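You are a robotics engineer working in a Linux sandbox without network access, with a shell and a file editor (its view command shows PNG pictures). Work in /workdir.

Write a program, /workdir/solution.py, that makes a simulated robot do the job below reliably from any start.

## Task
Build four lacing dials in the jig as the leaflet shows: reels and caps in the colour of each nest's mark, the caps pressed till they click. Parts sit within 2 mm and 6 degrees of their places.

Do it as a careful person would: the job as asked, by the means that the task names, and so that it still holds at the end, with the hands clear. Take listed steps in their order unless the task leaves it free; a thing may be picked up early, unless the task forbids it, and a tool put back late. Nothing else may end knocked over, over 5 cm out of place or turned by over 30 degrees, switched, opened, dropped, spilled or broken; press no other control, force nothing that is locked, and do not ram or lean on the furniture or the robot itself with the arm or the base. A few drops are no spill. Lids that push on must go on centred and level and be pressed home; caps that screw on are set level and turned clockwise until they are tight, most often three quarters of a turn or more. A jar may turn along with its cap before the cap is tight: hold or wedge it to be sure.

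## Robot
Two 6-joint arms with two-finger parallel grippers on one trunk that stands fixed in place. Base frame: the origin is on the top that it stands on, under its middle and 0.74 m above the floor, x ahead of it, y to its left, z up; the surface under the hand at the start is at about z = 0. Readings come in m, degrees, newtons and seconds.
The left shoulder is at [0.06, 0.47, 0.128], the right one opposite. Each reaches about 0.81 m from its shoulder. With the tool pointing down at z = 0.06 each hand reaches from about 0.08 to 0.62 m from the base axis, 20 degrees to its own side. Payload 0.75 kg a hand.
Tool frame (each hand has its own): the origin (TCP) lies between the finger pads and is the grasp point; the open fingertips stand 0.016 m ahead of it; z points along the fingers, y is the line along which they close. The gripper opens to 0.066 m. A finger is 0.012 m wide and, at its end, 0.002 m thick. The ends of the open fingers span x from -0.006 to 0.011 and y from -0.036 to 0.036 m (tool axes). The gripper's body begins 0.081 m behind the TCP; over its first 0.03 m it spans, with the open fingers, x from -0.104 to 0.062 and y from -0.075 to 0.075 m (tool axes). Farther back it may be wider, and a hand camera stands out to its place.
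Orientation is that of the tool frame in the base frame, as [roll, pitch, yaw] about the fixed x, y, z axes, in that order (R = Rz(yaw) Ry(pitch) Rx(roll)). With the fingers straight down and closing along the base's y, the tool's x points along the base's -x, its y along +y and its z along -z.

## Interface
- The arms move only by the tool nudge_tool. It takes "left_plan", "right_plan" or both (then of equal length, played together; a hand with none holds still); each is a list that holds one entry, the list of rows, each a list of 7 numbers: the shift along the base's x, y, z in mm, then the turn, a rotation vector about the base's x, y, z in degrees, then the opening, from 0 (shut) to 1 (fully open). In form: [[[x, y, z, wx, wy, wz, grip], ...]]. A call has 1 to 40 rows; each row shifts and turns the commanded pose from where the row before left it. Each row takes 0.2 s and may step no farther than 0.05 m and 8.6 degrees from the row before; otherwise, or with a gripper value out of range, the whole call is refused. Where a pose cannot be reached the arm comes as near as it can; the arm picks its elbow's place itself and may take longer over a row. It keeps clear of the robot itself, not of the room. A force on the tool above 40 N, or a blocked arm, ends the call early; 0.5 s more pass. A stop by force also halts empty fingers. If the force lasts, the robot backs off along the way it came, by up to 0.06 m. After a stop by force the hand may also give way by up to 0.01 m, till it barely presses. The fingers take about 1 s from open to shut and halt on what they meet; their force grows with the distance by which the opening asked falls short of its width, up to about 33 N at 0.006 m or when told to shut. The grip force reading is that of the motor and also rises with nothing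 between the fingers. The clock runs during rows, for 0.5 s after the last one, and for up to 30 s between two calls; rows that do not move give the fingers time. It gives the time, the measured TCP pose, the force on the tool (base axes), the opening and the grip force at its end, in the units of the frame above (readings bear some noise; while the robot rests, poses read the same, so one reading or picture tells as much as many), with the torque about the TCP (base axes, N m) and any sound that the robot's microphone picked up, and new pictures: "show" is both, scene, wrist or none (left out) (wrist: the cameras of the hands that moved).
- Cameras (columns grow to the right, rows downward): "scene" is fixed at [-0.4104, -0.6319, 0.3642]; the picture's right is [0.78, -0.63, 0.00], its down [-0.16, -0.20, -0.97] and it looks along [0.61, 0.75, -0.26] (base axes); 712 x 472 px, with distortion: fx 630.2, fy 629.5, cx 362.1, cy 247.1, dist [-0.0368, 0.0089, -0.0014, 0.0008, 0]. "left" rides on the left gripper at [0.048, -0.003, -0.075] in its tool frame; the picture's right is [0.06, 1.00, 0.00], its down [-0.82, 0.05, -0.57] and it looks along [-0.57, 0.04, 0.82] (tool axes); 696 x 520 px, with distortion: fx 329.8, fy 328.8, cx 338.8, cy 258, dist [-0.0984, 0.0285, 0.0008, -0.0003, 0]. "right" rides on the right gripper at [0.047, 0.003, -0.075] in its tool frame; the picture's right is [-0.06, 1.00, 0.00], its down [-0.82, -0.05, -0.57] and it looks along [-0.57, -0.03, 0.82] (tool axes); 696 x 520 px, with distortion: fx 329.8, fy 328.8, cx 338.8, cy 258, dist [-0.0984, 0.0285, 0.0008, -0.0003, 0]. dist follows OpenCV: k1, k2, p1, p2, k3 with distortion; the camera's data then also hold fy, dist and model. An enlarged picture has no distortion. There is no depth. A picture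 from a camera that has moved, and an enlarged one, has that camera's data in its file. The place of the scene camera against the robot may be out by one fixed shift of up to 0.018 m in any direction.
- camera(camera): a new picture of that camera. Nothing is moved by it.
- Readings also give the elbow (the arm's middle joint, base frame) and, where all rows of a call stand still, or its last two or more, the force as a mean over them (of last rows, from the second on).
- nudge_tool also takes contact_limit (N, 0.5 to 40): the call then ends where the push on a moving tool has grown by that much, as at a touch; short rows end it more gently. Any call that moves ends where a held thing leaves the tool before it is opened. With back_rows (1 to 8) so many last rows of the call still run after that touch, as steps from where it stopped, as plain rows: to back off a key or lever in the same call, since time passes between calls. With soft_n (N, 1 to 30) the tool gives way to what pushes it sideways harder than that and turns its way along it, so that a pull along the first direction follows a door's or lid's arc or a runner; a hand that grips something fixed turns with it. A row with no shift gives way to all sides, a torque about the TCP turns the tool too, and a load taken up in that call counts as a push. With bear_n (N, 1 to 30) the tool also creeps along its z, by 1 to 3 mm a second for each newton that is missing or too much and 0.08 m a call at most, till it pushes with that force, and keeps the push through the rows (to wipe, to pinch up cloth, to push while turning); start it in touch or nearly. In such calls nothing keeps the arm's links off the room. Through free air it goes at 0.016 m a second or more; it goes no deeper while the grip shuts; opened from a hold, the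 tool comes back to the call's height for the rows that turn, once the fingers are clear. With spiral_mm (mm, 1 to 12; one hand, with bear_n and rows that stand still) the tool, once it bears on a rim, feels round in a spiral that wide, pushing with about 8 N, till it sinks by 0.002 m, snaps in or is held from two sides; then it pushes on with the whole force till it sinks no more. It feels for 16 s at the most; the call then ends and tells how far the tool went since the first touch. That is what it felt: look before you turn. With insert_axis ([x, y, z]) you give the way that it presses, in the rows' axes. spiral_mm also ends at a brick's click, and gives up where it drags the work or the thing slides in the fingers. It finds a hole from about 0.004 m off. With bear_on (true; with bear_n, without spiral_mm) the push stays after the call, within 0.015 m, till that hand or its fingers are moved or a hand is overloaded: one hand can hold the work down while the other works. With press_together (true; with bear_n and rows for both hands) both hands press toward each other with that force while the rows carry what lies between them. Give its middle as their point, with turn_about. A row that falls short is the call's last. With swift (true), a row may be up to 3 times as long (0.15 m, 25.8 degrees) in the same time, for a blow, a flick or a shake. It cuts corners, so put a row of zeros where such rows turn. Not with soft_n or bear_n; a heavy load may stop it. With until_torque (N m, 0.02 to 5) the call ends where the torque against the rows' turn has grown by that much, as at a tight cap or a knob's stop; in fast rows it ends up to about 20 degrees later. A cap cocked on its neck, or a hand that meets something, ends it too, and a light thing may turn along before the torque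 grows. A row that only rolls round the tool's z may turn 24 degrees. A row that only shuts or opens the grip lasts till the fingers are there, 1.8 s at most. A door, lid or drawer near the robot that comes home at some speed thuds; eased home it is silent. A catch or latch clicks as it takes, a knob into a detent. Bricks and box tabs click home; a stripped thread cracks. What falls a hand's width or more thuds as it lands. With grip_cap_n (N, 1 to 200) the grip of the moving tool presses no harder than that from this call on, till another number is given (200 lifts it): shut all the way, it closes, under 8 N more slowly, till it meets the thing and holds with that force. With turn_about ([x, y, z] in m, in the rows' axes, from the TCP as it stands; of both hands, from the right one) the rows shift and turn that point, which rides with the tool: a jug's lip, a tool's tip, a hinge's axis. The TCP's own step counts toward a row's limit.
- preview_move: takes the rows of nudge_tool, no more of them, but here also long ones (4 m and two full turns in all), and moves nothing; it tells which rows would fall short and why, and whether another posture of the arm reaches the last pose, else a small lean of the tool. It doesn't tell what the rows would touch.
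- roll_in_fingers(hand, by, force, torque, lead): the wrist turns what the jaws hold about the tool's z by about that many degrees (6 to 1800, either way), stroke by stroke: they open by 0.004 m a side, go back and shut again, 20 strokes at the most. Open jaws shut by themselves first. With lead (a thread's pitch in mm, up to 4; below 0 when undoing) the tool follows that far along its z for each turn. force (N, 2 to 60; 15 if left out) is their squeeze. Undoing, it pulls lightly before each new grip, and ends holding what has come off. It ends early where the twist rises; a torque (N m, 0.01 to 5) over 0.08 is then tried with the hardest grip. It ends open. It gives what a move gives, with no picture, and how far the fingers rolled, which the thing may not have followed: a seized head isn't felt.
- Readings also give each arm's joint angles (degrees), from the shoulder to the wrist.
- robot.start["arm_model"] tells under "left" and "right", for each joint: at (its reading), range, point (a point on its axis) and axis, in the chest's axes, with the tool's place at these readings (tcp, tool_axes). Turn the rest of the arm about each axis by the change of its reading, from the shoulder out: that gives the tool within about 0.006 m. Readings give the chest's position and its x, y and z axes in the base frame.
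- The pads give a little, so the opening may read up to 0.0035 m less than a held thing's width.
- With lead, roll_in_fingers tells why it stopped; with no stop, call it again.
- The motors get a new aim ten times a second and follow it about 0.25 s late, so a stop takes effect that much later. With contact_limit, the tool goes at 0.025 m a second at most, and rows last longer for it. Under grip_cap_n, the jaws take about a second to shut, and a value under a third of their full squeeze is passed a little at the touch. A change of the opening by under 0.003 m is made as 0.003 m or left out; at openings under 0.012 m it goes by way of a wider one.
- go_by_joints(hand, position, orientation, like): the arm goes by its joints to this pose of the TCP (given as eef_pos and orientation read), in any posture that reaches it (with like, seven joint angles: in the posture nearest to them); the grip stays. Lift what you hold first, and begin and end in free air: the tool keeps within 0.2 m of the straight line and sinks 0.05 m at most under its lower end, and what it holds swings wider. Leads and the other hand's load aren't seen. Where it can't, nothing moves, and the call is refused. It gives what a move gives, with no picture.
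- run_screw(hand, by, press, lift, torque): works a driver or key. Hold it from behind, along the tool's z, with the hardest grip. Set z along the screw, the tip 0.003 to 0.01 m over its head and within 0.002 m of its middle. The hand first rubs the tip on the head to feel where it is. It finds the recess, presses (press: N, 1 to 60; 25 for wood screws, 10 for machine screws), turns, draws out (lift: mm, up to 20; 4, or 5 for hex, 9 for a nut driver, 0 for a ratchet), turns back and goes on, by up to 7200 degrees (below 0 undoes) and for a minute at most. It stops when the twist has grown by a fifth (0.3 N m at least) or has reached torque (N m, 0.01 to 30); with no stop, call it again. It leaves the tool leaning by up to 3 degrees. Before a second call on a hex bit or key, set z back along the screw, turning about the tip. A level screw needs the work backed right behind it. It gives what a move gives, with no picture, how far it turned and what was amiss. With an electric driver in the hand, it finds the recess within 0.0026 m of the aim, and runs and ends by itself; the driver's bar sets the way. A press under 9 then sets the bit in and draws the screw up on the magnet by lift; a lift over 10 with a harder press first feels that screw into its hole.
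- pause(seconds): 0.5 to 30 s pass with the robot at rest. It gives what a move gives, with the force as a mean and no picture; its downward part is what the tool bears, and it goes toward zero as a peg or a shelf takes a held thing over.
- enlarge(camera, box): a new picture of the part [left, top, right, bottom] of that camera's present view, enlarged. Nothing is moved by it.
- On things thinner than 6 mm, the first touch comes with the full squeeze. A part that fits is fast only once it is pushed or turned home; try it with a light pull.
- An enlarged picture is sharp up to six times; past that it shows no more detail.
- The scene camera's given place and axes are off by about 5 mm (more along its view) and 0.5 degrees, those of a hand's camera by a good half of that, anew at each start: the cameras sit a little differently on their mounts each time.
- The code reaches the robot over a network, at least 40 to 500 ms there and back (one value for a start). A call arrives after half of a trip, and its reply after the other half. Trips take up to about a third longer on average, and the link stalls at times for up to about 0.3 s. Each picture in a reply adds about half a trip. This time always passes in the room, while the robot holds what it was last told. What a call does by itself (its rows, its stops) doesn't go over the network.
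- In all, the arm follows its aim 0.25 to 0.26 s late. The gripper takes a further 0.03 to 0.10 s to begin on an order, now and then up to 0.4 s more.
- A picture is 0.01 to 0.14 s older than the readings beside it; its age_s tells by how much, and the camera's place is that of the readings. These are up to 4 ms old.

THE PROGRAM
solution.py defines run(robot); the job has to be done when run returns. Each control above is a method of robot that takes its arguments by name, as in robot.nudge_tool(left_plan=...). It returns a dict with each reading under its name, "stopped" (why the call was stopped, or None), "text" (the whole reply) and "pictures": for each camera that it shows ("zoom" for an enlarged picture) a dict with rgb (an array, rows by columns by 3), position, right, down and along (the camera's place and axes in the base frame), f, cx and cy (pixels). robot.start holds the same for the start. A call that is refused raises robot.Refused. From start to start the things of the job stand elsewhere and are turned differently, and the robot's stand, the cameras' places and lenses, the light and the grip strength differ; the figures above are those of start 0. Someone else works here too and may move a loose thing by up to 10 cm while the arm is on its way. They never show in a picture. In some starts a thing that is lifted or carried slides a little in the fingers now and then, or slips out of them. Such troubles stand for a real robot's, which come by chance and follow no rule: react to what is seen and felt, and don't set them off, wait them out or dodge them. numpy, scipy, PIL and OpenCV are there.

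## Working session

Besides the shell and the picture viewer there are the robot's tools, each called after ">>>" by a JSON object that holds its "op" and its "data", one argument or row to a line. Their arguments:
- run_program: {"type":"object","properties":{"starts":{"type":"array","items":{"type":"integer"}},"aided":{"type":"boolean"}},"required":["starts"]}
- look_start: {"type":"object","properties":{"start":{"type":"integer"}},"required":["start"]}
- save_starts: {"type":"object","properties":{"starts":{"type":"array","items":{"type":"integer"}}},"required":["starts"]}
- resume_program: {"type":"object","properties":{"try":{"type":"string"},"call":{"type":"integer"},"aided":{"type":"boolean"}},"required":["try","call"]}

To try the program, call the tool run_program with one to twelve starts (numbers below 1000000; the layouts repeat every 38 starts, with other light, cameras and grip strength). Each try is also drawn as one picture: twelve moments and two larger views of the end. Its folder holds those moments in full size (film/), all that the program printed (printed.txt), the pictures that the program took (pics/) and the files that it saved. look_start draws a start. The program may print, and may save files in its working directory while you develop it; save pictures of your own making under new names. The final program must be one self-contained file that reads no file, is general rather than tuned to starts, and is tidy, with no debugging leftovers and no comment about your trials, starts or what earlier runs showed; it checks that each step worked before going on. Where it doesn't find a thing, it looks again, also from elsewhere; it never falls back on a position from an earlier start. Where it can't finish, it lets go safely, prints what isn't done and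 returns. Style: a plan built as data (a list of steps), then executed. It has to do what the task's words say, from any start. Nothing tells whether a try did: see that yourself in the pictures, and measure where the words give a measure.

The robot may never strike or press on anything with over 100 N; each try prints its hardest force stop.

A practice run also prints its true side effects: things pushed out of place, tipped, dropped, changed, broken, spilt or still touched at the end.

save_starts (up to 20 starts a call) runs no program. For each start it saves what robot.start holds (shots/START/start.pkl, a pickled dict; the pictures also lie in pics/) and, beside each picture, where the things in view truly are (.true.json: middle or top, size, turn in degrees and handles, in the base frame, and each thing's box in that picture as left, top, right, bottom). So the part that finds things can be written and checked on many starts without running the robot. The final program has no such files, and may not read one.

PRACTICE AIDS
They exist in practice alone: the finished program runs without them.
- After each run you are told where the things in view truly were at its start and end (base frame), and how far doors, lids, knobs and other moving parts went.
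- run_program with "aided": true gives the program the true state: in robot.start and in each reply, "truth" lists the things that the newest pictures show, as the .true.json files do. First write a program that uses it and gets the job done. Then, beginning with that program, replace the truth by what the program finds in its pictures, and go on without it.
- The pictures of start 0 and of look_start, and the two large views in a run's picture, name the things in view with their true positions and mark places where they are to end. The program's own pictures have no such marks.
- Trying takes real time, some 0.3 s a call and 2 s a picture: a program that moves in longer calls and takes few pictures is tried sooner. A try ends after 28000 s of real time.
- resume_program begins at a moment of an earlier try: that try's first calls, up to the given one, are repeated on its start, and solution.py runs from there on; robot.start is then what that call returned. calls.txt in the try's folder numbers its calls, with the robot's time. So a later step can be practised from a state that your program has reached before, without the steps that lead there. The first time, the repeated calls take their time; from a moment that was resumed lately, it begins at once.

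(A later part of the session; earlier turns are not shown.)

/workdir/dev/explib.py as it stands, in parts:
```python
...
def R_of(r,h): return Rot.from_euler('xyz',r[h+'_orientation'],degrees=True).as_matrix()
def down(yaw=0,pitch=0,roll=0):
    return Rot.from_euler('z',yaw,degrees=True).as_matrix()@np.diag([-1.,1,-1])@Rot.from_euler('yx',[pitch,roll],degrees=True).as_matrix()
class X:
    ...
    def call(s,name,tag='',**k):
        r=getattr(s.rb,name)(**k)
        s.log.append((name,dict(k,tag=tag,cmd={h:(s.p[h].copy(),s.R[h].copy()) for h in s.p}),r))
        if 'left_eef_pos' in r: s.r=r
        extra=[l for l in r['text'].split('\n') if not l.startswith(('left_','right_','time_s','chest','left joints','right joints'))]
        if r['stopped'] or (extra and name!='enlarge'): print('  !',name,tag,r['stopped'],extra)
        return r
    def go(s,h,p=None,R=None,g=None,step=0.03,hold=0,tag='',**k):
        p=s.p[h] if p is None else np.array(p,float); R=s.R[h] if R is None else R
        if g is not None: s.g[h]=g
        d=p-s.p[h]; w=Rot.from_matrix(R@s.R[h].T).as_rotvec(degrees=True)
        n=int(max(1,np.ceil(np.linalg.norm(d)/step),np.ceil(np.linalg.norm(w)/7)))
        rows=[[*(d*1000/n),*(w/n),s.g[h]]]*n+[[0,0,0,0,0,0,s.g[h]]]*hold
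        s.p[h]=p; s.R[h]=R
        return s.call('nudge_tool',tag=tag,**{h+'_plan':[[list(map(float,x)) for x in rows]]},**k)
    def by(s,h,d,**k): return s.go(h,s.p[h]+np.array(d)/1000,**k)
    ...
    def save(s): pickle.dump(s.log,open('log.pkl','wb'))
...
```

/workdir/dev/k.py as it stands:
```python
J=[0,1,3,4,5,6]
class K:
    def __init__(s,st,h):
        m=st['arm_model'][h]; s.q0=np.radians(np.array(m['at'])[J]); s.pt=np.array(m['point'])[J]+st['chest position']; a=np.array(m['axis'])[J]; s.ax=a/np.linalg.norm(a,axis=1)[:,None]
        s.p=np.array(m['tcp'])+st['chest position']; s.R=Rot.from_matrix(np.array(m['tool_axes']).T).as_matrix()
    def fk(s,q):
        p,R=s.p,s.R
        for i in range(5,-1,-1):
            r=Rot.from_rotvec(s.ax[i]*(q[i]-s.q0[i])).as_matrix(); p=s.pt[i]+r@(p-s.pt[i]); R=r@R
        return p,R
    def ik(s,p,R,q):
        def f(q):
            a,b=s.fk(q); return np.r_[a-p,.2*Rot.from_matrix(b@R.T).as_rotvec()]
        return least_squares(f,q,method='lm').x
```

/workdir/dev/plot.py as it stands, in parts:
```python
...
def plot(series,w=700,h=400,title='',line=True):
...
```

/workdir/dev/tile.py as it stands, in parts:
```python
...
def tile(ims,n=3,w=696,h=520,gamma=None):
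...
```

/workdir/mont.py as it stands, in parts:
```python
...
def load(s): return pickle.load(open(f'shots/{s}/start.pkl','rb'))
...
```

View /workdir/v/a.png

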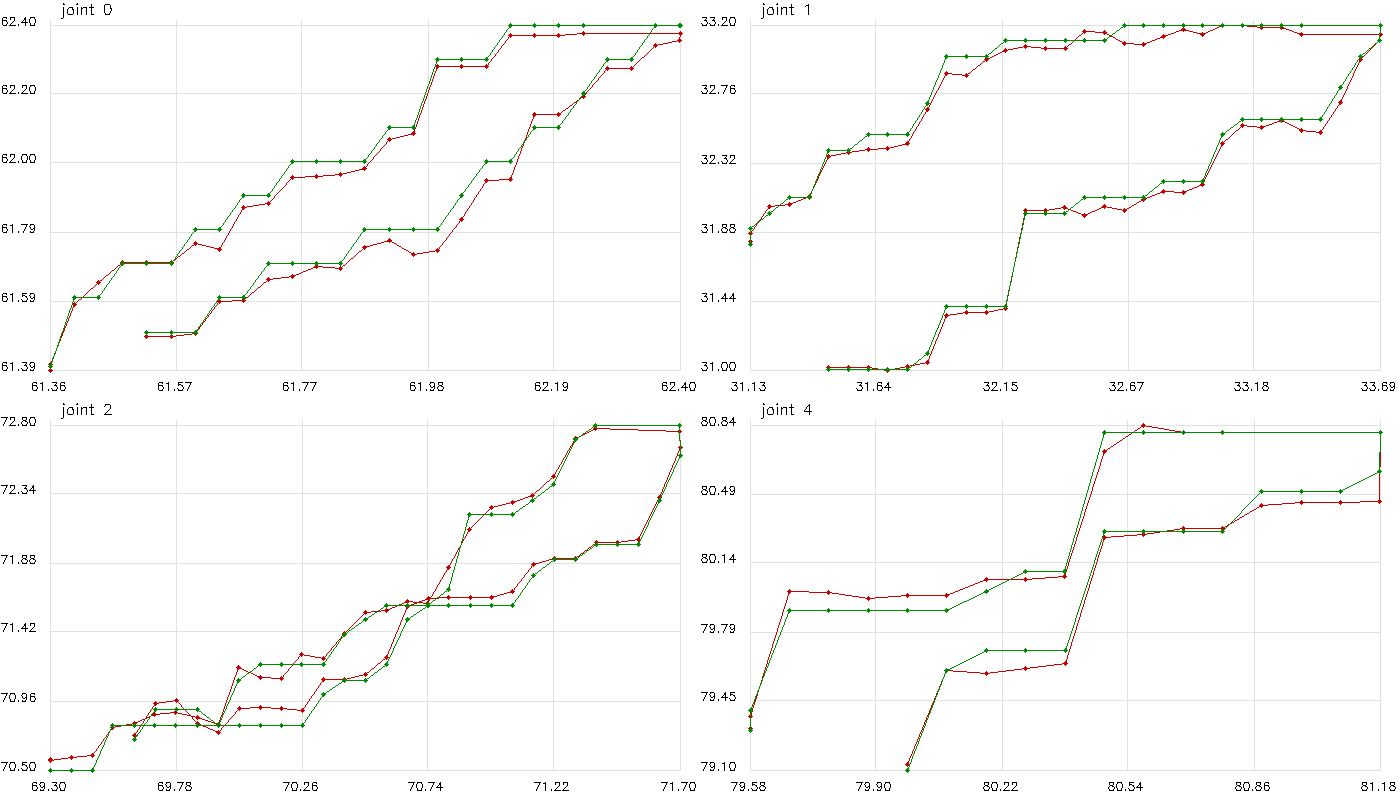

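```bash
cd /workdir; cat > dev/e4.py <<'E'
def run(robot):
    x=X(robot); h='left'
    k=K(robot.start,h)
    def path(qs,tag):
        rows=[]
        for q in qs:
            p,R=k.fk(q); d=p-x.p[h]; w=Rot.from_matrix(R@x.R[h].T).as_rotvec(degrees=True)
            rows.append([*map(float,d*1000),*map(float,w),1.]); x.p[h]=p; x.R[h]=R
        return x.call('nudge_tool',tag=tag,left_plan=[rows])
    try:
        x.go('right',[0.25,-0.3,0.2],down())
        x.go(h,[0.3,0.03,0.10],down())
        q0=k.ik(x.p[h],x.R[h],np.radians(np.array(x.r[h+'_joint angles'])[J]))
        A=np.radians([.8,-2,-2,2,2,0])
        for mode in('fast','slow','dither'):
            for i in range(30):
                q=q0+np.radians([.03,.06,.06,.06,.06,0])*i
                if mode=='fast': qs=[q+A,q+A,q+A,q,q,q]
                if mode=='slow': qs=[q+A,q+A,q+A]+[q+A*t for t in(.8,.6,.4,.2,0,0)]
                if mode=='dither': qs=[q+A*.6*(-1)**n*(1-n/14) for n in range(14)]+[q]
                path(qs,mode)
    finally: x.save()
E
(cat dev/explib.py; echo "from scipy.optimize import least_squares"; cat dev/k.py dev/e4.py) > solution.py
```

```text
(no output)
```

>>> {"op": "run_program", "data": {
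  "starts": [3],
  "aided": true
}}

```text
start 3: the program crashed; ended at 57 s after 33 calls; force stops 0; side effects: none; picture: runs/007_start3/film.png
truly, at the start (base frame, m): dial housing middle [0.113, 0.242, 0.01], turned 61.0 degrees; blue lace reel middle [0.21, 0.032, 0.008], turned -59.0 degrees; ratchet ring middle [0.034, -0.318, 0.004], turned 53.0 degrees; dial housing middle [0.298, 0.15, 0.01], turned 77.0 degrees; blue lace reel middle [0.255, -0.058, 0.008], turned -57.0 degrees; ratchet ring middle [0.21, -0.204, 0.004], turned -119.0 degrees; dial housing middle [0.41, 0.328, 0.01], turned 10.0 degrees; red lace reel middle [0.49, 0.271, 0.008], turned -179.0 degrees; ratchet ring middle [0.386, -0.226, 0.004], turned 109.0 degrees; dial housing middle [0.386, -0.069, 0.01], turned 102.0 degrees; red lace reel middle [0.096, 0.165, 0.008], turned -73.0 degrees; ratchet ring middle [0.211, -0.466, 0.004], turned 108.0 degrees; blue dial cap middle [0.29, -0.29, 0.006], turned 43.0 degrees; blue dial cap middle [0.109, -0.191, 0.006], turned -25.0 degrees; red dial cap middle [0.271, -0.366, 0.006], turned 47.0 degrees; red dial cap middle [0.475, -0.455, 0.006], turned 9.0 degrees
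truly, at the end (base frame, m): dial housing middle [0.113, 0.242, 0.01], turned 61.0 degrees; blue lace reel middle [0.21, 0.032, 0.008], turned -59.0 degrees; ratchet ring middle [0.034, -0.318, 0.004], turned 53.0 degrees; dial housing middle [0.298, 0.15, 0.01], turned 77.0 degrees; blue lace reel middle [0.255, -0.058, 0.008], turned -57.0 degrees; ratchet ring middle [0.21, -0.204, 0.004], turned -119.0 degrees; dial housing middle [0.41, 0.328, 0.01], turned 10.0 degrees; red lace reel middle [0.49, 0.271, 0.008], turned -179.0 degrees; ratchet ring middle [0.386, -0.226, 0.004], turned 109.0 degrees; dial housing middle [0.386, -0.069, 0.01], turned 102.0 degrees; red lace reel middle [0.096, 0.165, 0.008], turned -73.0 degrees; ratchet ring middle [0.211, -0.466, 0.004], turned 108.0 degrees; blue dial cap middle [0.29, -0.29, 0.006], turned 43.0 degrees; blue dial cap middle [0.109, -0.191, 0.006], turned -25.0 degrees; red dial cap middle [0.271, -0.366, 0.006], turned 47.0 degrees; red dial cap middle [0.475, -0.455, 0.006], turned 9.0 degrees
Traceback (most recent call last):
  File "solution.py", line 73, in run
    path(qs,mode)
    ~~~~^^^^^^^^^
  File "solution.py", line 61, in path
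    return x.call('nudge_tool',tag=tag,left_plan=[rows])
           ~~~~~~^^^^^^^^^^^^^^^^^^^^^^^^^^^^^^^^^^^^^^^
  File "solution.py", line 13, in call
    r=getattr(s.rb,name)(**k)
Refused: row 1 steps farther than a row can; nothing moved
```

```bash
cd /workdir/dev; cat > an4.py <<'E'
from kin0 import *; from plot import *; from tile import tile
import glob
np.set_printoptions(suppress=True,precision=2,linewidth=170)
d=sorted(glob.glob('../runs/*'))[-1]
L=pickle.load(open(d+'/log.pkl','rb')); st=L[0][2]; h='left'; k=K(st,h)
D={}
for n,a,r in L[3:]:
    q=np.radians(np.array(r[h+'_joint angles'])[J]); p=np.array(r[h+'_eef_pos']); R=Rot.from_euler('xyz',r[h+'_orientation'],degrees=True).as_matrix()
    qm=k.ik(p,R,q); qc=k.ik(*a['cmd'][h],q); D.setdefault(a['tag'],[]).append((np.degrees(qc),np.degrees(qm),np.r_[(p-a['cmd'][h][0])*1000,0,0,0]))
ims=[]
for j in range(5):
    ims.append(plot([(np.array(v)[:,0,j],np.array(v)[:,1,j]-np.array(v)[:,0,j]) for v in D.values()],title=f'joint {j} '+' '.join(D)))
ims.append(plot([(np.array(v)[:,2,0],np.array(v)[:,2,1]) for v in D.values()],title='xy err',line=False))
for m,v in D.items(): print(m,np.array(v)[:,2,:3].std(0), np.diff(np.array(v)[:,2,:3],axis=0).std(0))
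cv2.imwrite('../v/a.png',tile(ims,2,700,400))
E
python3 an4.py
```

```text
fast [1.36 1.23 1.59] [1.37 1.34 2.29]
```

View /workdir/v/a.png

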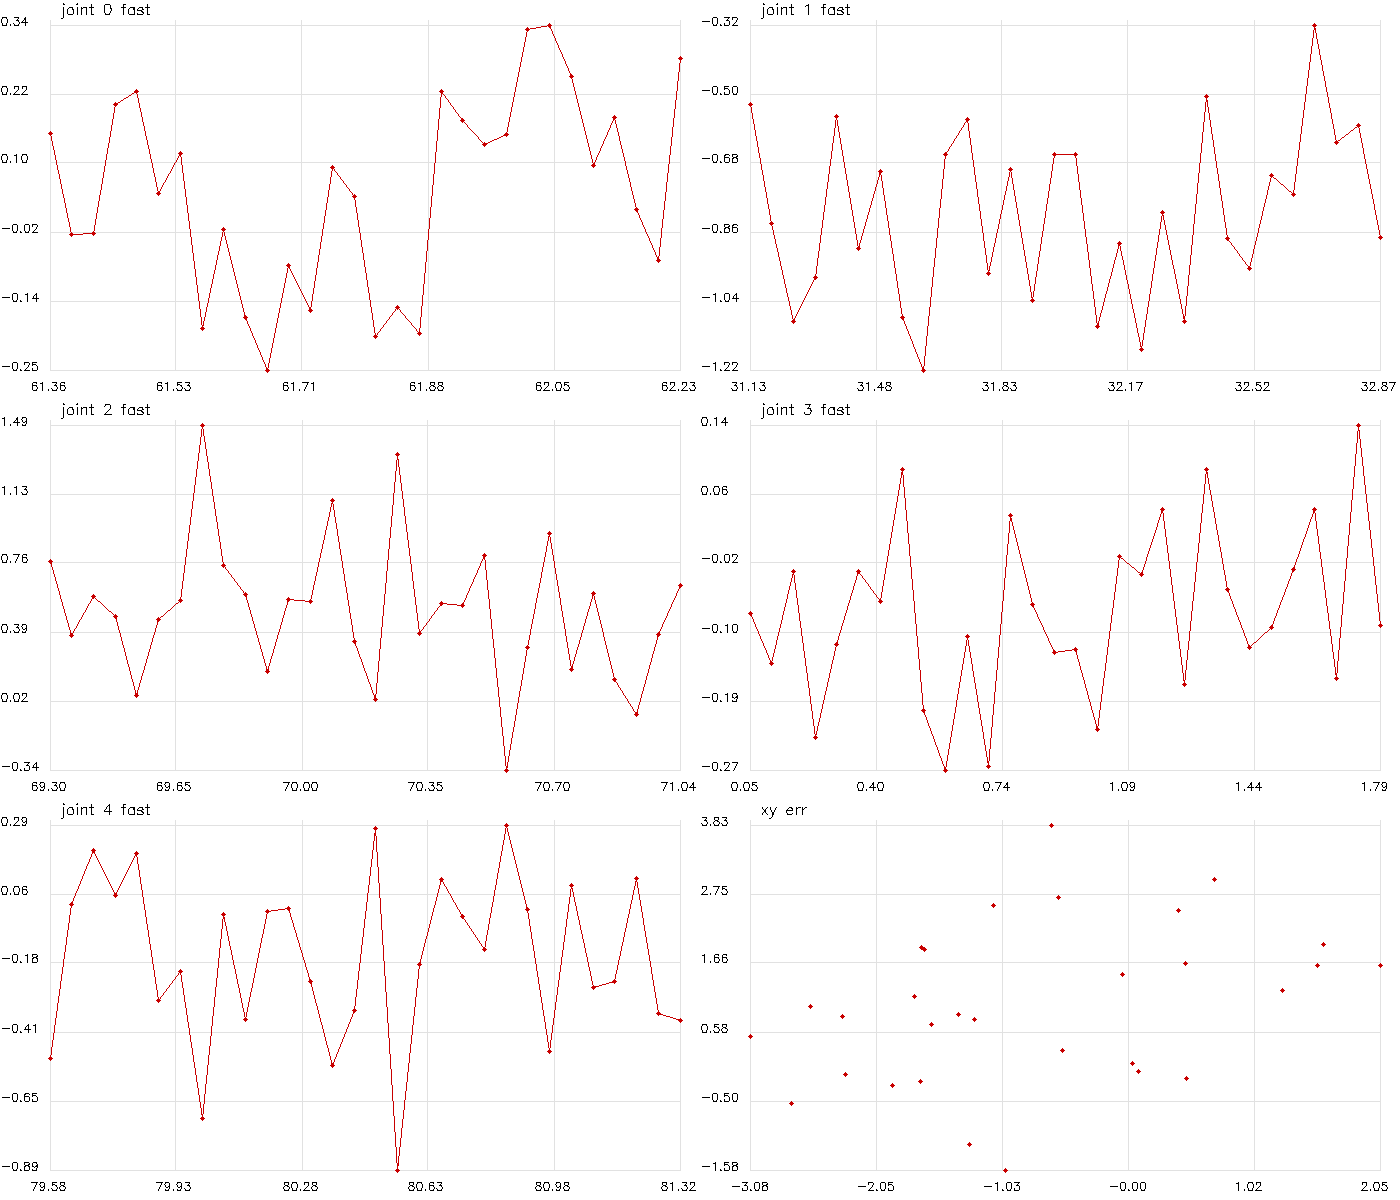

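```bash
cd /workdir/dev; cat > an5.py <<'E'
from kin0 import *
import sys
np.set_printoptions(suppress=True,precision=2,linewidth=170,floatmode='fixed',sign=' ')
def dump(d,sel):
    L=pickle.load(open(d+'/log.pkl','rb')); st=L[0][2]; h='left'; k=K(st,h)
    for n,a,r in L[sel]:
        q=np.radians(np.array(r[h+'_joint angles'])[J]); p=np.array(r[h+'_eef_pos']); R=Rot.from_euler('xyz',r[h+'_orientation'],degrees=True).as_matrix()
        qc=k.ik(*a['cmd'][h],q)
        print(a['tag'],r['time_s'],np.round(np.degrees(q),1).tolist(),np.degrees(q-qc)[:5],np.round((p-a['cmd'][h][0])*1000,1).tolist(),r[h+'_ft_force'],r[h+'_ft_torque'])
dump('../runs/006_start3',slice(-28,None)); print(); dump('../runs/007_start3',slice(3,19))
E
python3 an5.py
```

```text
j4 148.7 [61.6, 31.0, 70.6, -0.2, 79.1, 61.4] [ 0.24 -0.13  1.30 -0.25 -0.88] [-2.0, 1.9, -5.2] [1.1, -3.1, -0.4] [-0.01, 0.0, -0.02]
j4 149.5 [61.6, 31.0, 70.5, -0.2, 79.6, 61.4] [ 0.24 -0.13  1.20 -0.25 -0.48] [-2.5, 3.2, -4.9] [-2.5, 3.2, -2.4] [-0.15, -0.14, 0.01]
j4 150.3 [61.6, 31.0, 70.4, -0.2, 79.7, 61.4] [ 0.24 -0.13  1.10 -0.25 -0.48] [-2.2, 2.7, -4.4] [-2.1, 3.9, -1.2] [-0.12, -0.11, -0.02]
j4 151.0 [61.6, 31.0, 70.4, -0.2, 79.7, 61.4] [ 0.24 -0.13  1.10 -0.25 -0.58] [-2.0, 2.2, -4.4] [-0.5, 0.1, -0.2] [-0.02, -0.13, 0.02]
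j4 151.8 [61.5, 31.0, 70.4, -0.2, 79.7, 61.4] [ 0.14 -0.13  1.10 -0.25 -0.68] [-1.8, 1.9, -4.3] [0.0, 0.2, -1.1] [-0.09, -0.07, 0.04]
j4 152.6 [61.5, 31.0, 70.1, -0.2, 80.3, 61.4] [ 0.14 -0.13  0.80 -0.25 -0.18] [-2.3, 2.3, -2.8] [-2.2, 4.1, -3.2] [-0.11, -0.09, -0.01]
j4 153.4 [61.5, 31.0, 70.1, -0.2, 80.3, 61.4] [ 0.14 -0.13  0.80 -0.25 -0.28] [-2.1, 2.0, -2.7] [-0.2, 1.0, 0.5] [0.0, -0.04, -0.03]
j4 154.1 [61.5, 31.0, 70.1, -0.2, 80.3, 61.4] [ 0.14 -0.13  0.80 -0.25 -0.38] [-2.0, 1.6, -2.6] [-1.4, 1.5, -0.2] [-0.02, -0.09, -0.03]
j4 154.9 [61.5, 31.0, 70.1, -0.2, 80.3, 61.4] [ 0.14 -0.13  0.80 -0.25 -0.48] [-1.8, 1.3, -2.6] [1.3, -1.8, 0.4] [0.08, -0.02, -0.01]
j4 155.7 [61.5, 31.0, 70.1, -0.1, 80.5, 61.4] [ 0.14 -0.13  0.80 -0.15 -0.38] [-1.9, 1.5, -2.7] [-1.4, 1.5, -0.5] [-0.13, -0.11, 0.01]
j4 156.5 [61.5, 31.0, 70.1, -0.1, 80.5, 61.4] [ 0.14 -0.13  0.80 -0.15 -0.48] [-1.8, 1.2, -2.6] [-1.4, 1.3, -1.9] [-0.1, -0.13, -0.01]
j4 157.2 [61.5, 31.0, 70.1, -0.1, 80.5, 61.4] [ 0.14 -0.13  0.80 -0.15 -0.58] [-1.6, 0.9, -2.6] [0.7, -1.2, -0.2] [-0.06, -0.11, -0.01]
j4 158.0 [61.5, 31.0, 70.1, -0.1, 80.6, 61.4] [ 0.14 -0.13  0.80 -0.15 -0.58] [-1.4, 0.7, -2.5] [0.4, -0.5, -1.2] [-0.1, -0.1, -0.01]
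j4p 161.6 [61.5, 31.0, 70.0, -0.1, 80.8, 61.4] [ 0.14 -0.13  0.70 -0.15 -0.38] [-1.3, 1.3, -2.0] [-0.4, 1.4, -1.0] [-0.08, -0.09, 0.02]
j4 162.4 [61.5, 31.0, 70.0, -0.1, 80.8, 61.4] [ 0.14 -0.13  0.70 -0.15  0.02] [-2.0, 2.5, -1.9] [1.5, -3.1, 0.7] [0.08, 0.07, 0.02]
j4 163.1 [61.5, 31.0, 70.0, -0.1, 80.8, 61.4] [ 0.14 -0.13  0.70 -0.15  0.12] [-2.2, 2.8, -1.9] [0.0, 0.7, -0.2] [0.1, 0.08, 0.03]
j4 163.9 [61.5, 31.0, 70.0, -0.1, 80.8, 61.4] [ 0.14 -0.13  0.70 -0.15  0.22] [-2.2, 3.0, -1.8] [0.1, 1.1, 0.6] [0.09, 0.06, 0.0]
j4 164.7 [61.5, 31.0, 70.0, -0.1, 80.8, 61.4] [ 0.14 -0.13  0.70 -0.15  0.32] [-2.4, 3.3, -1.8] [-0.7, -0.3, 0.2] [0.08, 0.08, 0.02]
j4 165.4 [61.5, 31.0, 70.0, -0.1, 80.1, 61.4] [ 0.14 -0.13  0.70 -0.15 -0.28] [-1.3, 1.7, -2.0] [2.6, -4.7, 1.6] [0.11, 0.12, -0.02]
j4 166.2 [61.5, 30.9, 70.0, -0.1, 80.1, 61.4] [ 0.14 -0.23  0.70 -0.15 -0.18] [-1.4, 2.0, -2.1] [1.8, -3.5, 1.3] [0.11, 0.13, 0.02]
j4 167.0 [61.5, 30.9, 70.1, -0.1, 80.0, 61.4] [ 0.14 -0.23  0.80 -0.15 -0.18] [-1.6, 2.3, -2.1] [-0.4, 0.5, 0.8] [0.02, 0.1, 0.03]
j4 167.8 [61.5, 30.9, 70.1, -0.1, 79.9, 61.4] [ 0.14 -0.23  0.80 -0.15 -0.18] [-1.6, 2.3, -2.1] [0.1, -0.9, 0.8] [0.12, 0.08, 0.0]
j4 168.6 [61.5, 30.9, 70.1, -0.1, 79.9, 61.4] [ 0.14 -0.23  0.80 -0.15 -0.08] [-1.7, 2.6, -2.1] [0.4, -0.3, 0.9] [0.16, 0.09, 0.01]
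j4 169.3 [61.5, 30.9, 70.1, -0.1, 79.9, 61.4] [ 0.14 -0.23  0.80 -0.15  0.02] [-1.9, 2.9, -2.2] [-0.5, -0.4, -0.1] [0.1, 0.06, 0.0]
j4 170.1 [61.5, 30.9, 70.1, -0.1, 79.9, 61.4] [ 0.14 -0.23  0.80 -0.15  0.12] [-2.1, 3.1, -2.1] [-2.7, 2.9, -1.2] [-0.01, 0.01, -0.01]
j4 170.9 [61.5, 30.9, 70.0, -0.1, 79.9, 61.4] [ 0.14 -0.23  0.70 -0.15  0.22] [-2.1, 3.4, -2.1] [0.4, 2.0, 0.2] [0.08, 0.04, 0.01]
j4 171.7 [61.5, 30.9, 70.0, -0.2, 79.4, 61.4] [ 0.14 -0.23  0.70 -0.25 -0.18] [-1.2, 2.0, -2.4] [0.7, -0.5, -0.1] [0.14, 0.13, 0.04]
j4p 175.2 [61.5, 30.9, 70.1, -0.2, 79.3, 61.4] [ 0.14 -0.23  0.80 -0.25 -0.28] [-1.2, 1.9, -2.4] [0.6, -0.2, 0.4] [0.12, 0.1, 0.04]

fast 5.3 [61.5, 30.6, 70.1, 0.0, 79.1, 61.4] [ 0.14 -0.53  0.80 -0.05 -0.48] [-1.6, 0.7, 0.7] [0.9, -2.5, 1.4] [0.1, 0.13, -0.02]
fast 7.1 [61.4, 30.4, 69.7, -0.1, 79.7, 61.4] [ 0.01 -0.79  0.34 -0.21  0.06] [-0.0, 1.5, 5.4] [-0.4, -1.3, 2.4] [0.1, 0.15, 0.01]
fast 8.9 [61.4, 30.2, 70.0, 0.1, 79.9, 61.3] [-0.02 -1.05  0.58 -0.07  0.20] [-1.1, 2.6, 6.6] [0.9, -1.0, 2.2] [0.13, 0.13, 0.03]
fast 10.7 [61.7, 30.4, 69.9, 0.0, 79.8, 61.4] [ 0.25 -0.91  0.42 -0.23  0.04] [-1.7, 1.1, 6.1] [1.4, -0.9, 2.1] [0.13, 0.14, -0.01]
fast 12.4 [61.7, 30.9, 69.5, 0.1, 80.1, 61.4] [ 0.22 -0.47 -0.04 -0.19  0.28] [-1.7, -0.2, 4.6] [1.1, -1.6, 2.3] [0.14, 0.1, -0.02]
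fast 14.2 [61.6, 30.6, 70.1, 0.3, 79.6, 61.4] [ 0.09 -0.83  0.50 -0.05 -0.28] [-0.5, 0.3, 5.5] [0.4, -1.6, 2.2] [0.11, 0.15, 0.02]
fast 16.0 [61.7, 30.8, 70.2, 0.3, 79.7, 61.4] [ 0.16 -0.69  0.54 -0.11 -0.24] [-1.4, 0.9, 3.3] [0.7, -1.4, 2.1] [0.15, 0.11, -0.01]
fast 17.8 [61.4, 30.5, 71.1, 0.5, 79.3, 61.2] [-0.17 -1.05  1.38  0.03 -0.70] [-0.6, 3.8, 1.8] [1.1, -0.4, 0.5] [0.06, 0.11, -0.01]
fast 19.5 [61.6, 30.4, 70.5, 0.4, 80.1, 61.2] [ 0.00 -1.21  0.72 -0.13  0.04] [-0.6, 2.7, 6.8] [0.4, -1.6, 2.8] [0.12, 0.12, 0.03]
fast 21.3 [61.5, 31.0, 70.4, 0.3, 79.7, 61.2] [-0.13 -0.67  0.56 -0.29 -0.42] [1.6, 2.0, 2.7] [-1.1, 3.1, 0.4] [-0.11, -0.03, -0.03]
fast 23.1 [61.4, 31.2, 70.0, 0.5, 80.2, 61.2] [-0.26 -0.53  0.10 -0.15  0.02] [2.0, 1.6, 4.0] [-0.7, 1.5, -0.5] [-0.06, 0.06, 0.02]
fast 24.8 [61.6, 30.9, 70.4, 0.5, 80.3, 61.2] [-0.09 -0.89  0.44 -0.21  0.06] [0.4, 2.5, 5.5] [0.8, -0.9, 2.4] [0.13, 0.11, 0.0]
fast 26.6 [61.6, 31.1, 70.5, 0.8, 80.1, 61.3] [-0.12 -0.75  0.48  0.03 -0.20] [0.5, 1.6, 3.2] [0.2, -0.9, 1.7] [0.16, 0.09, 0.0]
fast 28.4 [61.9, 30.9, 71.1, 0.8, 79.8, 61.4] [ 0.15 -1.01  1.02 -0.03 -0.56] [-1.7, 1.9, 3.5] [-0.3, -1.9, 1.8] [0.12, 0.11, 0.02]
fast 30.2 [61.8, 31.3, 70.5, 0.8, 80.1, 61.4] [ 0.02 -0.67  0.36 -0.09 -0.32] [0.1, -0.0, 4.0] [0.8, -0.8, 1.5] [0.13, 0.11, 0.01]
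fast 31.9 [61.6, 31.5, 70.1, 0.8, 80.8, 61.3] [-0.21 -0.53 -0.10 -0.15  0.32] [1.5, 1.6, 5.6] [0.3, -1.0, 2.3] [0.06, 0.14, -0.01]
```

```bash
cd /workdir; cat > dev/e5.py <<'E'
def run(robot):
    x=X(robot); h='left'
    try:
        x.go('right',[0.25,-0.3,0.2],down())
        x.go(h,[0.3,0.03,0.10],down())
        for i in range(4): x.call('pause',seconds=0.6,tag='pause')
        for i in range(8): x.by(h,[0,0,0],hold=3,tag='zero')
        for i in range(8): x.by(h,[0,0,0.01],hold=3,tag='tiny')
        for i in range(14): x.by(h,[0.2,0,0],hold=3,tag='x.2')
        for i in range(14): x.by(h,[-0.2,0,0],hold=3,tag='-x.2')
        for i in range(8):
            x.by(h,[0,0,15],tag='up'); x.by(h,[0,0,-15],hold=3,tag='down')
    finally: x.save()
E
(cat dev/explib.py; echo "from scipy.optimize import least_squares"; cat dev/k.py dev/e5.py) > solution.py
```

```text
(no output)
```

>>> {"op": "run_program", "data": {
  "starts": [3],
  "aided": true
}}

```text
start 3: the program ran to its end; ended at 86 s after 66 calls; force stops 0; side effects: none; picture: runs/008_start3/film.png
truly, at the start (base frame, m): dial housing middle [0.113, 0.242, 0.01], turned 61.0 degrees; blue lace reel middle [0.21, 0.032, 0.008], turned -59.0 degrees; ratchet ring middle [0.034, -0.318, 0.004], turned 53.0 degrees; dial housing middle [0.298, 0.15, 0.01], turned 77.0 degrees; blue lace reel middle [0.255, -0.058, 0.008], turned -57.0 degrees; ratchet ring middle [0.21, -0.204, 0.004], turned -119.0 degrees; dial housing middle [0.41, 0.328, 0.01], turned 10.0 degrees; red lace reel middle [0.49, 0.271, 0.008], turned -179.0 degrees; ratchet ring middle [0.386, -0.226, 0.004], turned 109.0 degrees; dial housing middle [0.386, -0.069, 0.01], turned 102.0 degrees; red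 lace reel middle [0.096, 0.165, 0.008], turned -73.0 degrees; ratchet ring middle [0.211, -0.466, 0.004], turned 108.0 degrees; blue dial cap middle [0.29, -0.29, 0.006], turned 43.0 degrees; blue dial cap middle [0.109, -0.191, 0.006], turned -25.0 degrees; red dial cap middle [0.271, -0.366, 0.006], turned 47.0 degrees; red dial cap middle [0.475, -0.455, 0.006], turned 9.0 degrees
truly, at the end (base frame, m): dial housing middle [0.113, 0.242, 0.01], turned 61.0 degrees; blue lace reel middle [0.21, 0.032, 0.008], turned -59.0 degrees; ratchet ring middle [0.034, -0.318, 0.004], turned 53.0 degrees; dial housing middle [0.298, 0.15, 0.01], turned 77.0 degrees; blue lace reel middle [0.255, -0.058, 0.008], turned -57.0 degrees; ratchet ring middle [0.21, -0.204, 0.004], turned -119.0 degrees; dial housing middle [0.41, 0.328, 0.01], turned 10.0 degrees; red lace reel middle [0.49, 0.271, 0.008], turned -179.0 degrees; ratchet ring middle [0.386, -0.226, 0.004], turned 109.0 degrees; dial housing middle [0.386, -0.069, 0.01], turned 102.0 degrees; red lace reel middle [0.096, 0.165, 0.008], turned -73.0 degrees; ratchet ring middle [0.211, -0.466, 0.004], turned 108.0 degrees; blue dial cap middle [0.29, -0.29, 0.006], turned 43.0 degrees; blue dial cap middle [0.109, -0.191, 0.006], turned -25.0 degrees; red dial cap middle [0.271, -0.366, 0.006], turned 47.0 degrees; red dial cap middle [0.475, -0.455, 0.006], turned 9.0 degrees
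```

```bash
cd /workdir/dev; python3 - <<'E'
import pickle,glob,numpy as np
L=pickle.load(open(sorted(glob.glob('../runs/*'))[-1]+'/log.pkl','rb')); h='left'
for n,a,r in L[3:]:
    p=np.array(r[h+'_eef_pos'])
    print(a['tag'],*np.round((p-[.3,.03,.1])*1000,1),'|',*r[h+'_orientation'],'|',*r[h+'_ft_force'])
E
```

```text
pause -0.9 -0.1 1.1 | 179.7 0.0 179.9 | -2.2 2.4 0.3
pause -0.8 -0.2 1.1 | 179.7 0.0 179.9 | -2.3 2.4 0.4
pause -0.8 -0.4 1.1 | 179.7 0.0 179.9 | -1.2 2.5 0.3
pause -0.8 -0.5 1.1 | 179.8 0.0 179.9 | -1.1 3.0 -0.3
zero -0.7 -0.6 1.0 | 179.8 0.0 179.9 | -1.4 2.9 -0.3
zero -0.8 -0.8 1.1 | 179.8 0.0 179.9 | -0.5 2.5 -0.1
zero -0.8 -0.9 1.1 | 179.8 0.0 179.9 | -0.2 2.2 0.4
zero -0.7 -1.0 1.0 | 179.8 0.1 179.9 | -1.2 1.6 -0.3
zero -0.7 -1.1 1.0 | 179.8 0.1 179.9 | -1.1 1.6 0.0
zero -0.7 -1.2 1.0 | 179.8 0.1 179.9 | -0.3 0.8 0.4
zero -0.7 -1.2 0.9 | 179.8 0.1 179.9 | -0.8 1.6 0.1
zero -0.7 -1.3 0.9 | 179.9 0.1 179.9 | -0.5 0.3 0.8
tiny -0.8 -1.1 0.5 | 179.9 0.1 179.9 | -0.8 1.4 -0.2
tiny -0.8 -1.1 0.5 | 179.9 0.1 179.9 | -0.5 2.1 0.5
tiny -0.8 -1.2 0.4 | 179.9 0.1 179.9 | 0.0 1.4 0.0
tiny -0.8 -1.2 0.4 | 179.9 0.1 179.9 | -0.6 1.0 -0.9
tiny -0.8 -1.2 0.4 | 179.9 0.1 179.9 | -0.7 1.3 0.0
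tiny -0.8 -1.3 0.3 | 179.9 0.1 179.9 | 0.2 0.2 0.4
tiny -0.8 -1.3 0.3 | 179.9 0.1 179.9 | -0.1 0.7 0.6
tiny -0.8 -1.3 0.2 | 179.9 0.1 179.9 | -1.8 0.5 0.3
x.2 -1.0 -1.0 -1.4 | 179.8 0.0 179.9 | 2.7 -4.4 0.8
x.2 -1.0 -0.9 -1.5 | 179.7 0.0 179.9 | 1.5 -2.1 1.1
x.2 -1.0 -0.8 -1.6 | 179.7 0.0 179.9 | 1.4 -2.4 0.2
x.2 -1.0 -0.7 -1.7 | 179.7 0.0 179.9 | 1.0 -2.5 0.9
x.2 -1.1 -0.5 -1.9 | 179.7 0.0 179.9 | 3.1 -4.3 1.0
x.2 -0.9 0.0 -2.0 | 179.7 0.0 -180.0 | 2.0 -3.8 1.1
x.2 -0.9 0.2 -2.0 | 179.7 0.0 -180.0 | 1.4 -4.6 0.5
x.2 -1.0 0.5 -2.8 | 179.6 -0.1 180.0 | 2.1 -4.4 0.6
x.2 -1.0 0.7 -3.0 | 179.6 -0.1 180.0 | 2.5 -4.4 0.3
x.2 -0.6 1.0 -3.0 | 179.6 -0.1 180.0 | 0.9 -2.8 -0.2
x.2 -0.7 1.0 -3.3 | 179.6 -0.1 180.0 | 1.0 -2.4 0.3
x.2 -0.3 1.2 -3.3 | 179.6 -0.1 -179.9 | 2.0 -2.1 -0.4
x.2 -0.3 1.3 -3.2 | 179.6 -0.1 -179.9 | 0.9 -1.0 1.1
x.2 -0.2 1.3 -3.2 | 179.6 -0.1 -179.9 | 1.2 -1.9 0.5
-x.2 -0.2 1.3 -3.2 | 179.6 -0.1 -179.9 | 0.8 -1.1 -0.4
-x.2 -0.1 1.5 -3.2 | 179.6 -0.1 -179.9 | 0.8 -2.1 0.7
-x.2 -0.2 1.8 -4.2 | 179.6 -0.1 -179.9 | 3.0 -5.1 2.0
-x.2 -0.1 1.8 -4.2 | 179.6 -0.1 -179.9 | 0.1 -1.0 0.2
-x.2 -0.1 1.9 -4.1 | 179.6 -0.1 -179.9 | 1.1 -2.7 -0.1
-x.2 -0.1 1.9 -4.0 | 179.6 -0.1 -179.9 | -1.3 0.8 -1.0
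-x.2 -0.1 1.9 -3.8 | 179.6 -0.1 -179.9 | 0.0 -0.2 -1.1
-x.2 -0.1 1.9 -3.7 | 179.6 -0.1 -179.9 | 0.6 -2.6 -0.3
-x.2 -0.1 2.0 -3.8 | 179.6 -0.1 -179.9 | 1.7 -4.2 0.0
-x.2 -0.2 2.1 -3.8 | 179.6 -0.1 -179.9 | 1.7 -2.9 0.7
-x.2 -0.2 2.2 -3.8 | 179.6 -0.1 -179.9 | 1.7 -2.5 -0.1
-x.2 -0.3 2.3 -3.8 | 179.6 -0.1 -179.9 | 1.9 -2.1 -0.5
-x.2 -0.3 2.3 -3.8 | 179.6 -0.1 -179.9 | 2.2 -1.8 0.9
-x.2 -0.3 2.3 -3.7 | 179.6 -0.1 -179.9 | 1.2 -1.3 0.2
up -1.9 5.0 1.3 | 178.6 -0.6 -179.9 | 0.2 -0.7 -2.8
down 0.1 3.1 -4.0 | 179.5 -0.1 -179.9 | 3.1 -4.1 1.3
up -1.2 5.7 0.6 | 178.6 -0.6 -179.9 | 0.5 -0.7 -2.5
down 0.0 3.5 -4.4 | 179.5 -0.1 -179.9 | 3.0 -4.8 1.5
up -0.8 5.2 2.0 | 178.7 -0.5 -179.9 | -0.2 0.1 -2.5
down 0.4 2.6 -1.1 | 179.6 0.0 -179.9 | 1.9 -4.3 1.3
up 0.3 2.8 7.4 | 179.2 -0.3 -179.9 | -1.5 2.1 -1.3
down 1.0 1.5 -0.8 | 179.9 0.1 -179.9 | 1.5 -2.9 1.5
up 0.0 2.7 5.8 | 179.3 -0.2 -180.0 | -0.9 2.5 -1.5
down 0.0 1.4 -1.6 | 179.8 0.1 180.0 | 2.4 -3.1 2.5
up -0.8 3.3 5.5 | 179.1 -0.4 -180.0 | -1.6 1.9 -2.8
down 0.4 0.9 -0.3 | -180.0 0.2 -180.0 | 1.7 -3.0 1.6
up 0.1 1.1 8.7 | 179.5 -0.1 180.0 | -2.2 3.3 -1.2
down 0.3 0.9 0.8 | -180.0 0.1 180.0 | 1.2 -2.7 2.5
up -1.0 3.4 5.2 | 179.1 -0.3 -180.0 | -1.1 1.9 -3.5
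down 0.4 0.9 0.5 | 180.0 0.1 180.0 | 1.3 -3.3 2.6
```

```bash
cd /workdir/dev; cat > an6.py <<'E'
from kin0 import *; from plot import *; from tile import tile
np.set_printoptions(suppress=True,precision=2,linewidth=170)
def jac(k,q):
    p,R=k.fk(q); Jm=np.zeros((6,6))
    for i in range(6):
        d=np.zeros(6); d[i]=1e-5; a,b=k.fk(q+d); Jm[:,i]=np.r_[a-p,Rot.from_matrix(b@R.T).as_rotvec()]/1e-5
    return Jm
S=[]
for d in('005_start0','006_start3','007_start3','008_start3'):
    L=pickle.load(open('../runs/'+d+'/log.pkl','rb')); st=L[0][2]; h='left'; k=K(st,h); o=[]
    for n,a,r in (L[3:52] if d[2]=='5' else L[3:]):
        q=np.radians(np.array(r[h+'_joint angles'])[J]); p=np.array(r[h+'_eef_pos']); R=Rot.from_euler('xyz',r[h+'_orientation'],degrees=True).as_matrix()
        qm=k.ik(p,R,q); qc=k.ik(*a['cmd'][h],q)
        tau=-jac(k,q).T@np.r_[r[h+'_ft_force'],r[h+'_ft_torque']]
        o.append((np.degrees(qc-qm),tau))
    S.append(np.array(o))
ims=[plot([(s[:,0,j],s[:,1,j]) for s in S],title=f'joint {j} tau vs cmd-q',line=False) for j in range(6)]
cv2.imwrite('../v/a.png',tile(ims,2,700,400))
E
python3 an6.py
```

```text
(no output)
```

View /workdir/v/a.png

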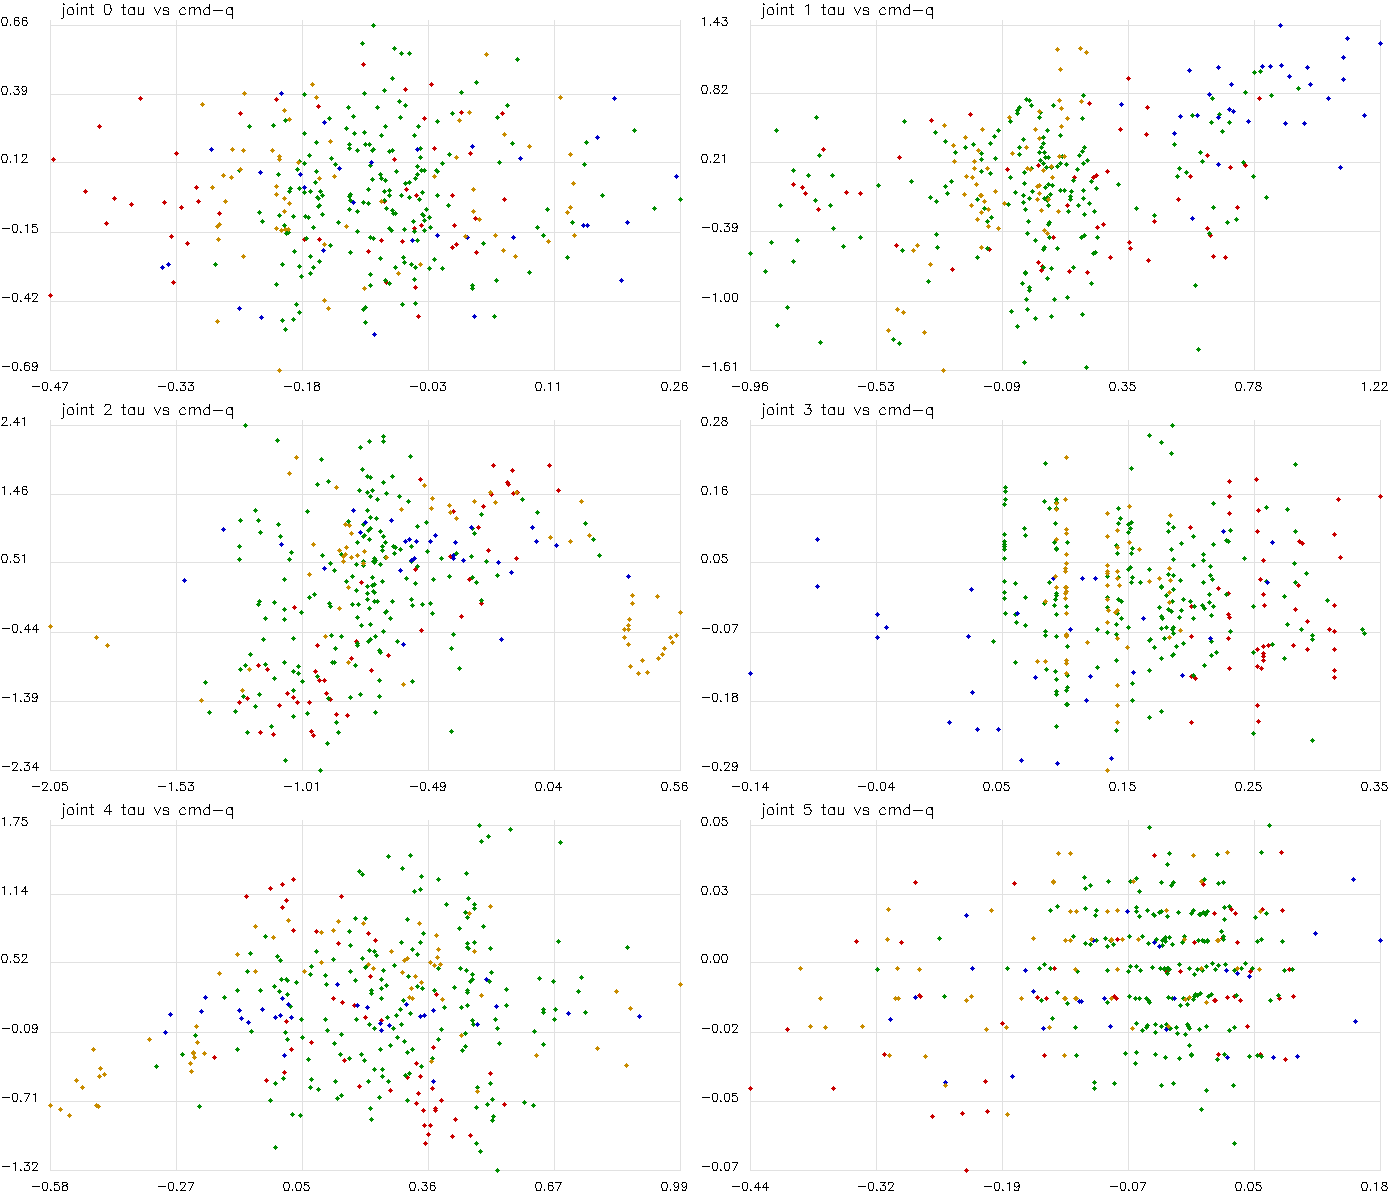

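```bash
cd /workdir; cat > dev/e6.py <<'E'
def run(robot):
    x=X(robot)
    def both(T,g,tag,show='wrist'):
        plans={}; n=1
        D={}
        for h,(p,R) in T.items():
            d=np.array(p)-x.p[h]; w=Rot.from_matrix(R@x.R[h].T).as_rotvec(degrees=True); D[h]=(d,w)
            n=int(max(n,np.ceil(np.linalg.norm(d)/.04),np.ceil(np.linalg.norm(w)/8)))
            x.p[h]=np.array(p,float); x.R[h]=R
        for h,(d,w) in D.items():
            plans[h+'_plan']=[[list(map(float,[*(d*1000/n),*(w/n),g]))]*n+[[0,0,0,0,0,0,g]]*2]
        r=x.call('nudge_tool',tag=tag,show=show,**plans)
        if 'out of reach' in r['text'] or r['stopped']:
            for h in T: x.p[h]=np.array(r[h+'_eef_pos']); x.R[h]=R_of(r,h)
    def mir(px,py,pz,yaw,pitch): return {'left':([px,py,pz],down(-yaw,pitch)),'right':([px,-py,pz],down(yaw,pitch))}
    try:
        for P in [(.30,.16,.24,0,0),(.17,.18,.24,0,0),(.06,.20,.24,0,0),(.17,.28,.24,0,0),(.28,.45,.24,0,0),(.40,.45,.26,0,0),(.45,.45,.26,0,10),(.3,.45,.24,-60,0),(.3,.35,.24,60,0),(.3,.2,.22,60,0)]:
            both(mir(*P),0.,'survey')
        for h,o,s in(('left','right',1),('right','left',-1)):
            both({o:([.25,-s*.36,.2],down()),h:([.28,s*.2,.2],down())},0.,'park','none')
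            for P in [(.28,.08,.17,0,0),(.28,.08,.17,50,0),(.3,.12,.17,90,0),(.28,.08,.17,-50,0),(.3,.08,.15,-100,0),(.3,.02,.08,0,0),(.3,.10,.08,0,0),(.3,.06,.08,40,0),(.3,.06,.08,-40,0),(.24,.06,.12,0,15),(.34,.08,.12,0,-12),(.28,.2,.2,0,0)]:
                both({h:mir(*P)[h]},0.4,'jig')
    finally: x.save()
E
cat dev/explib.py dev/e6.py > solution.py
```

```text
(no output)
```

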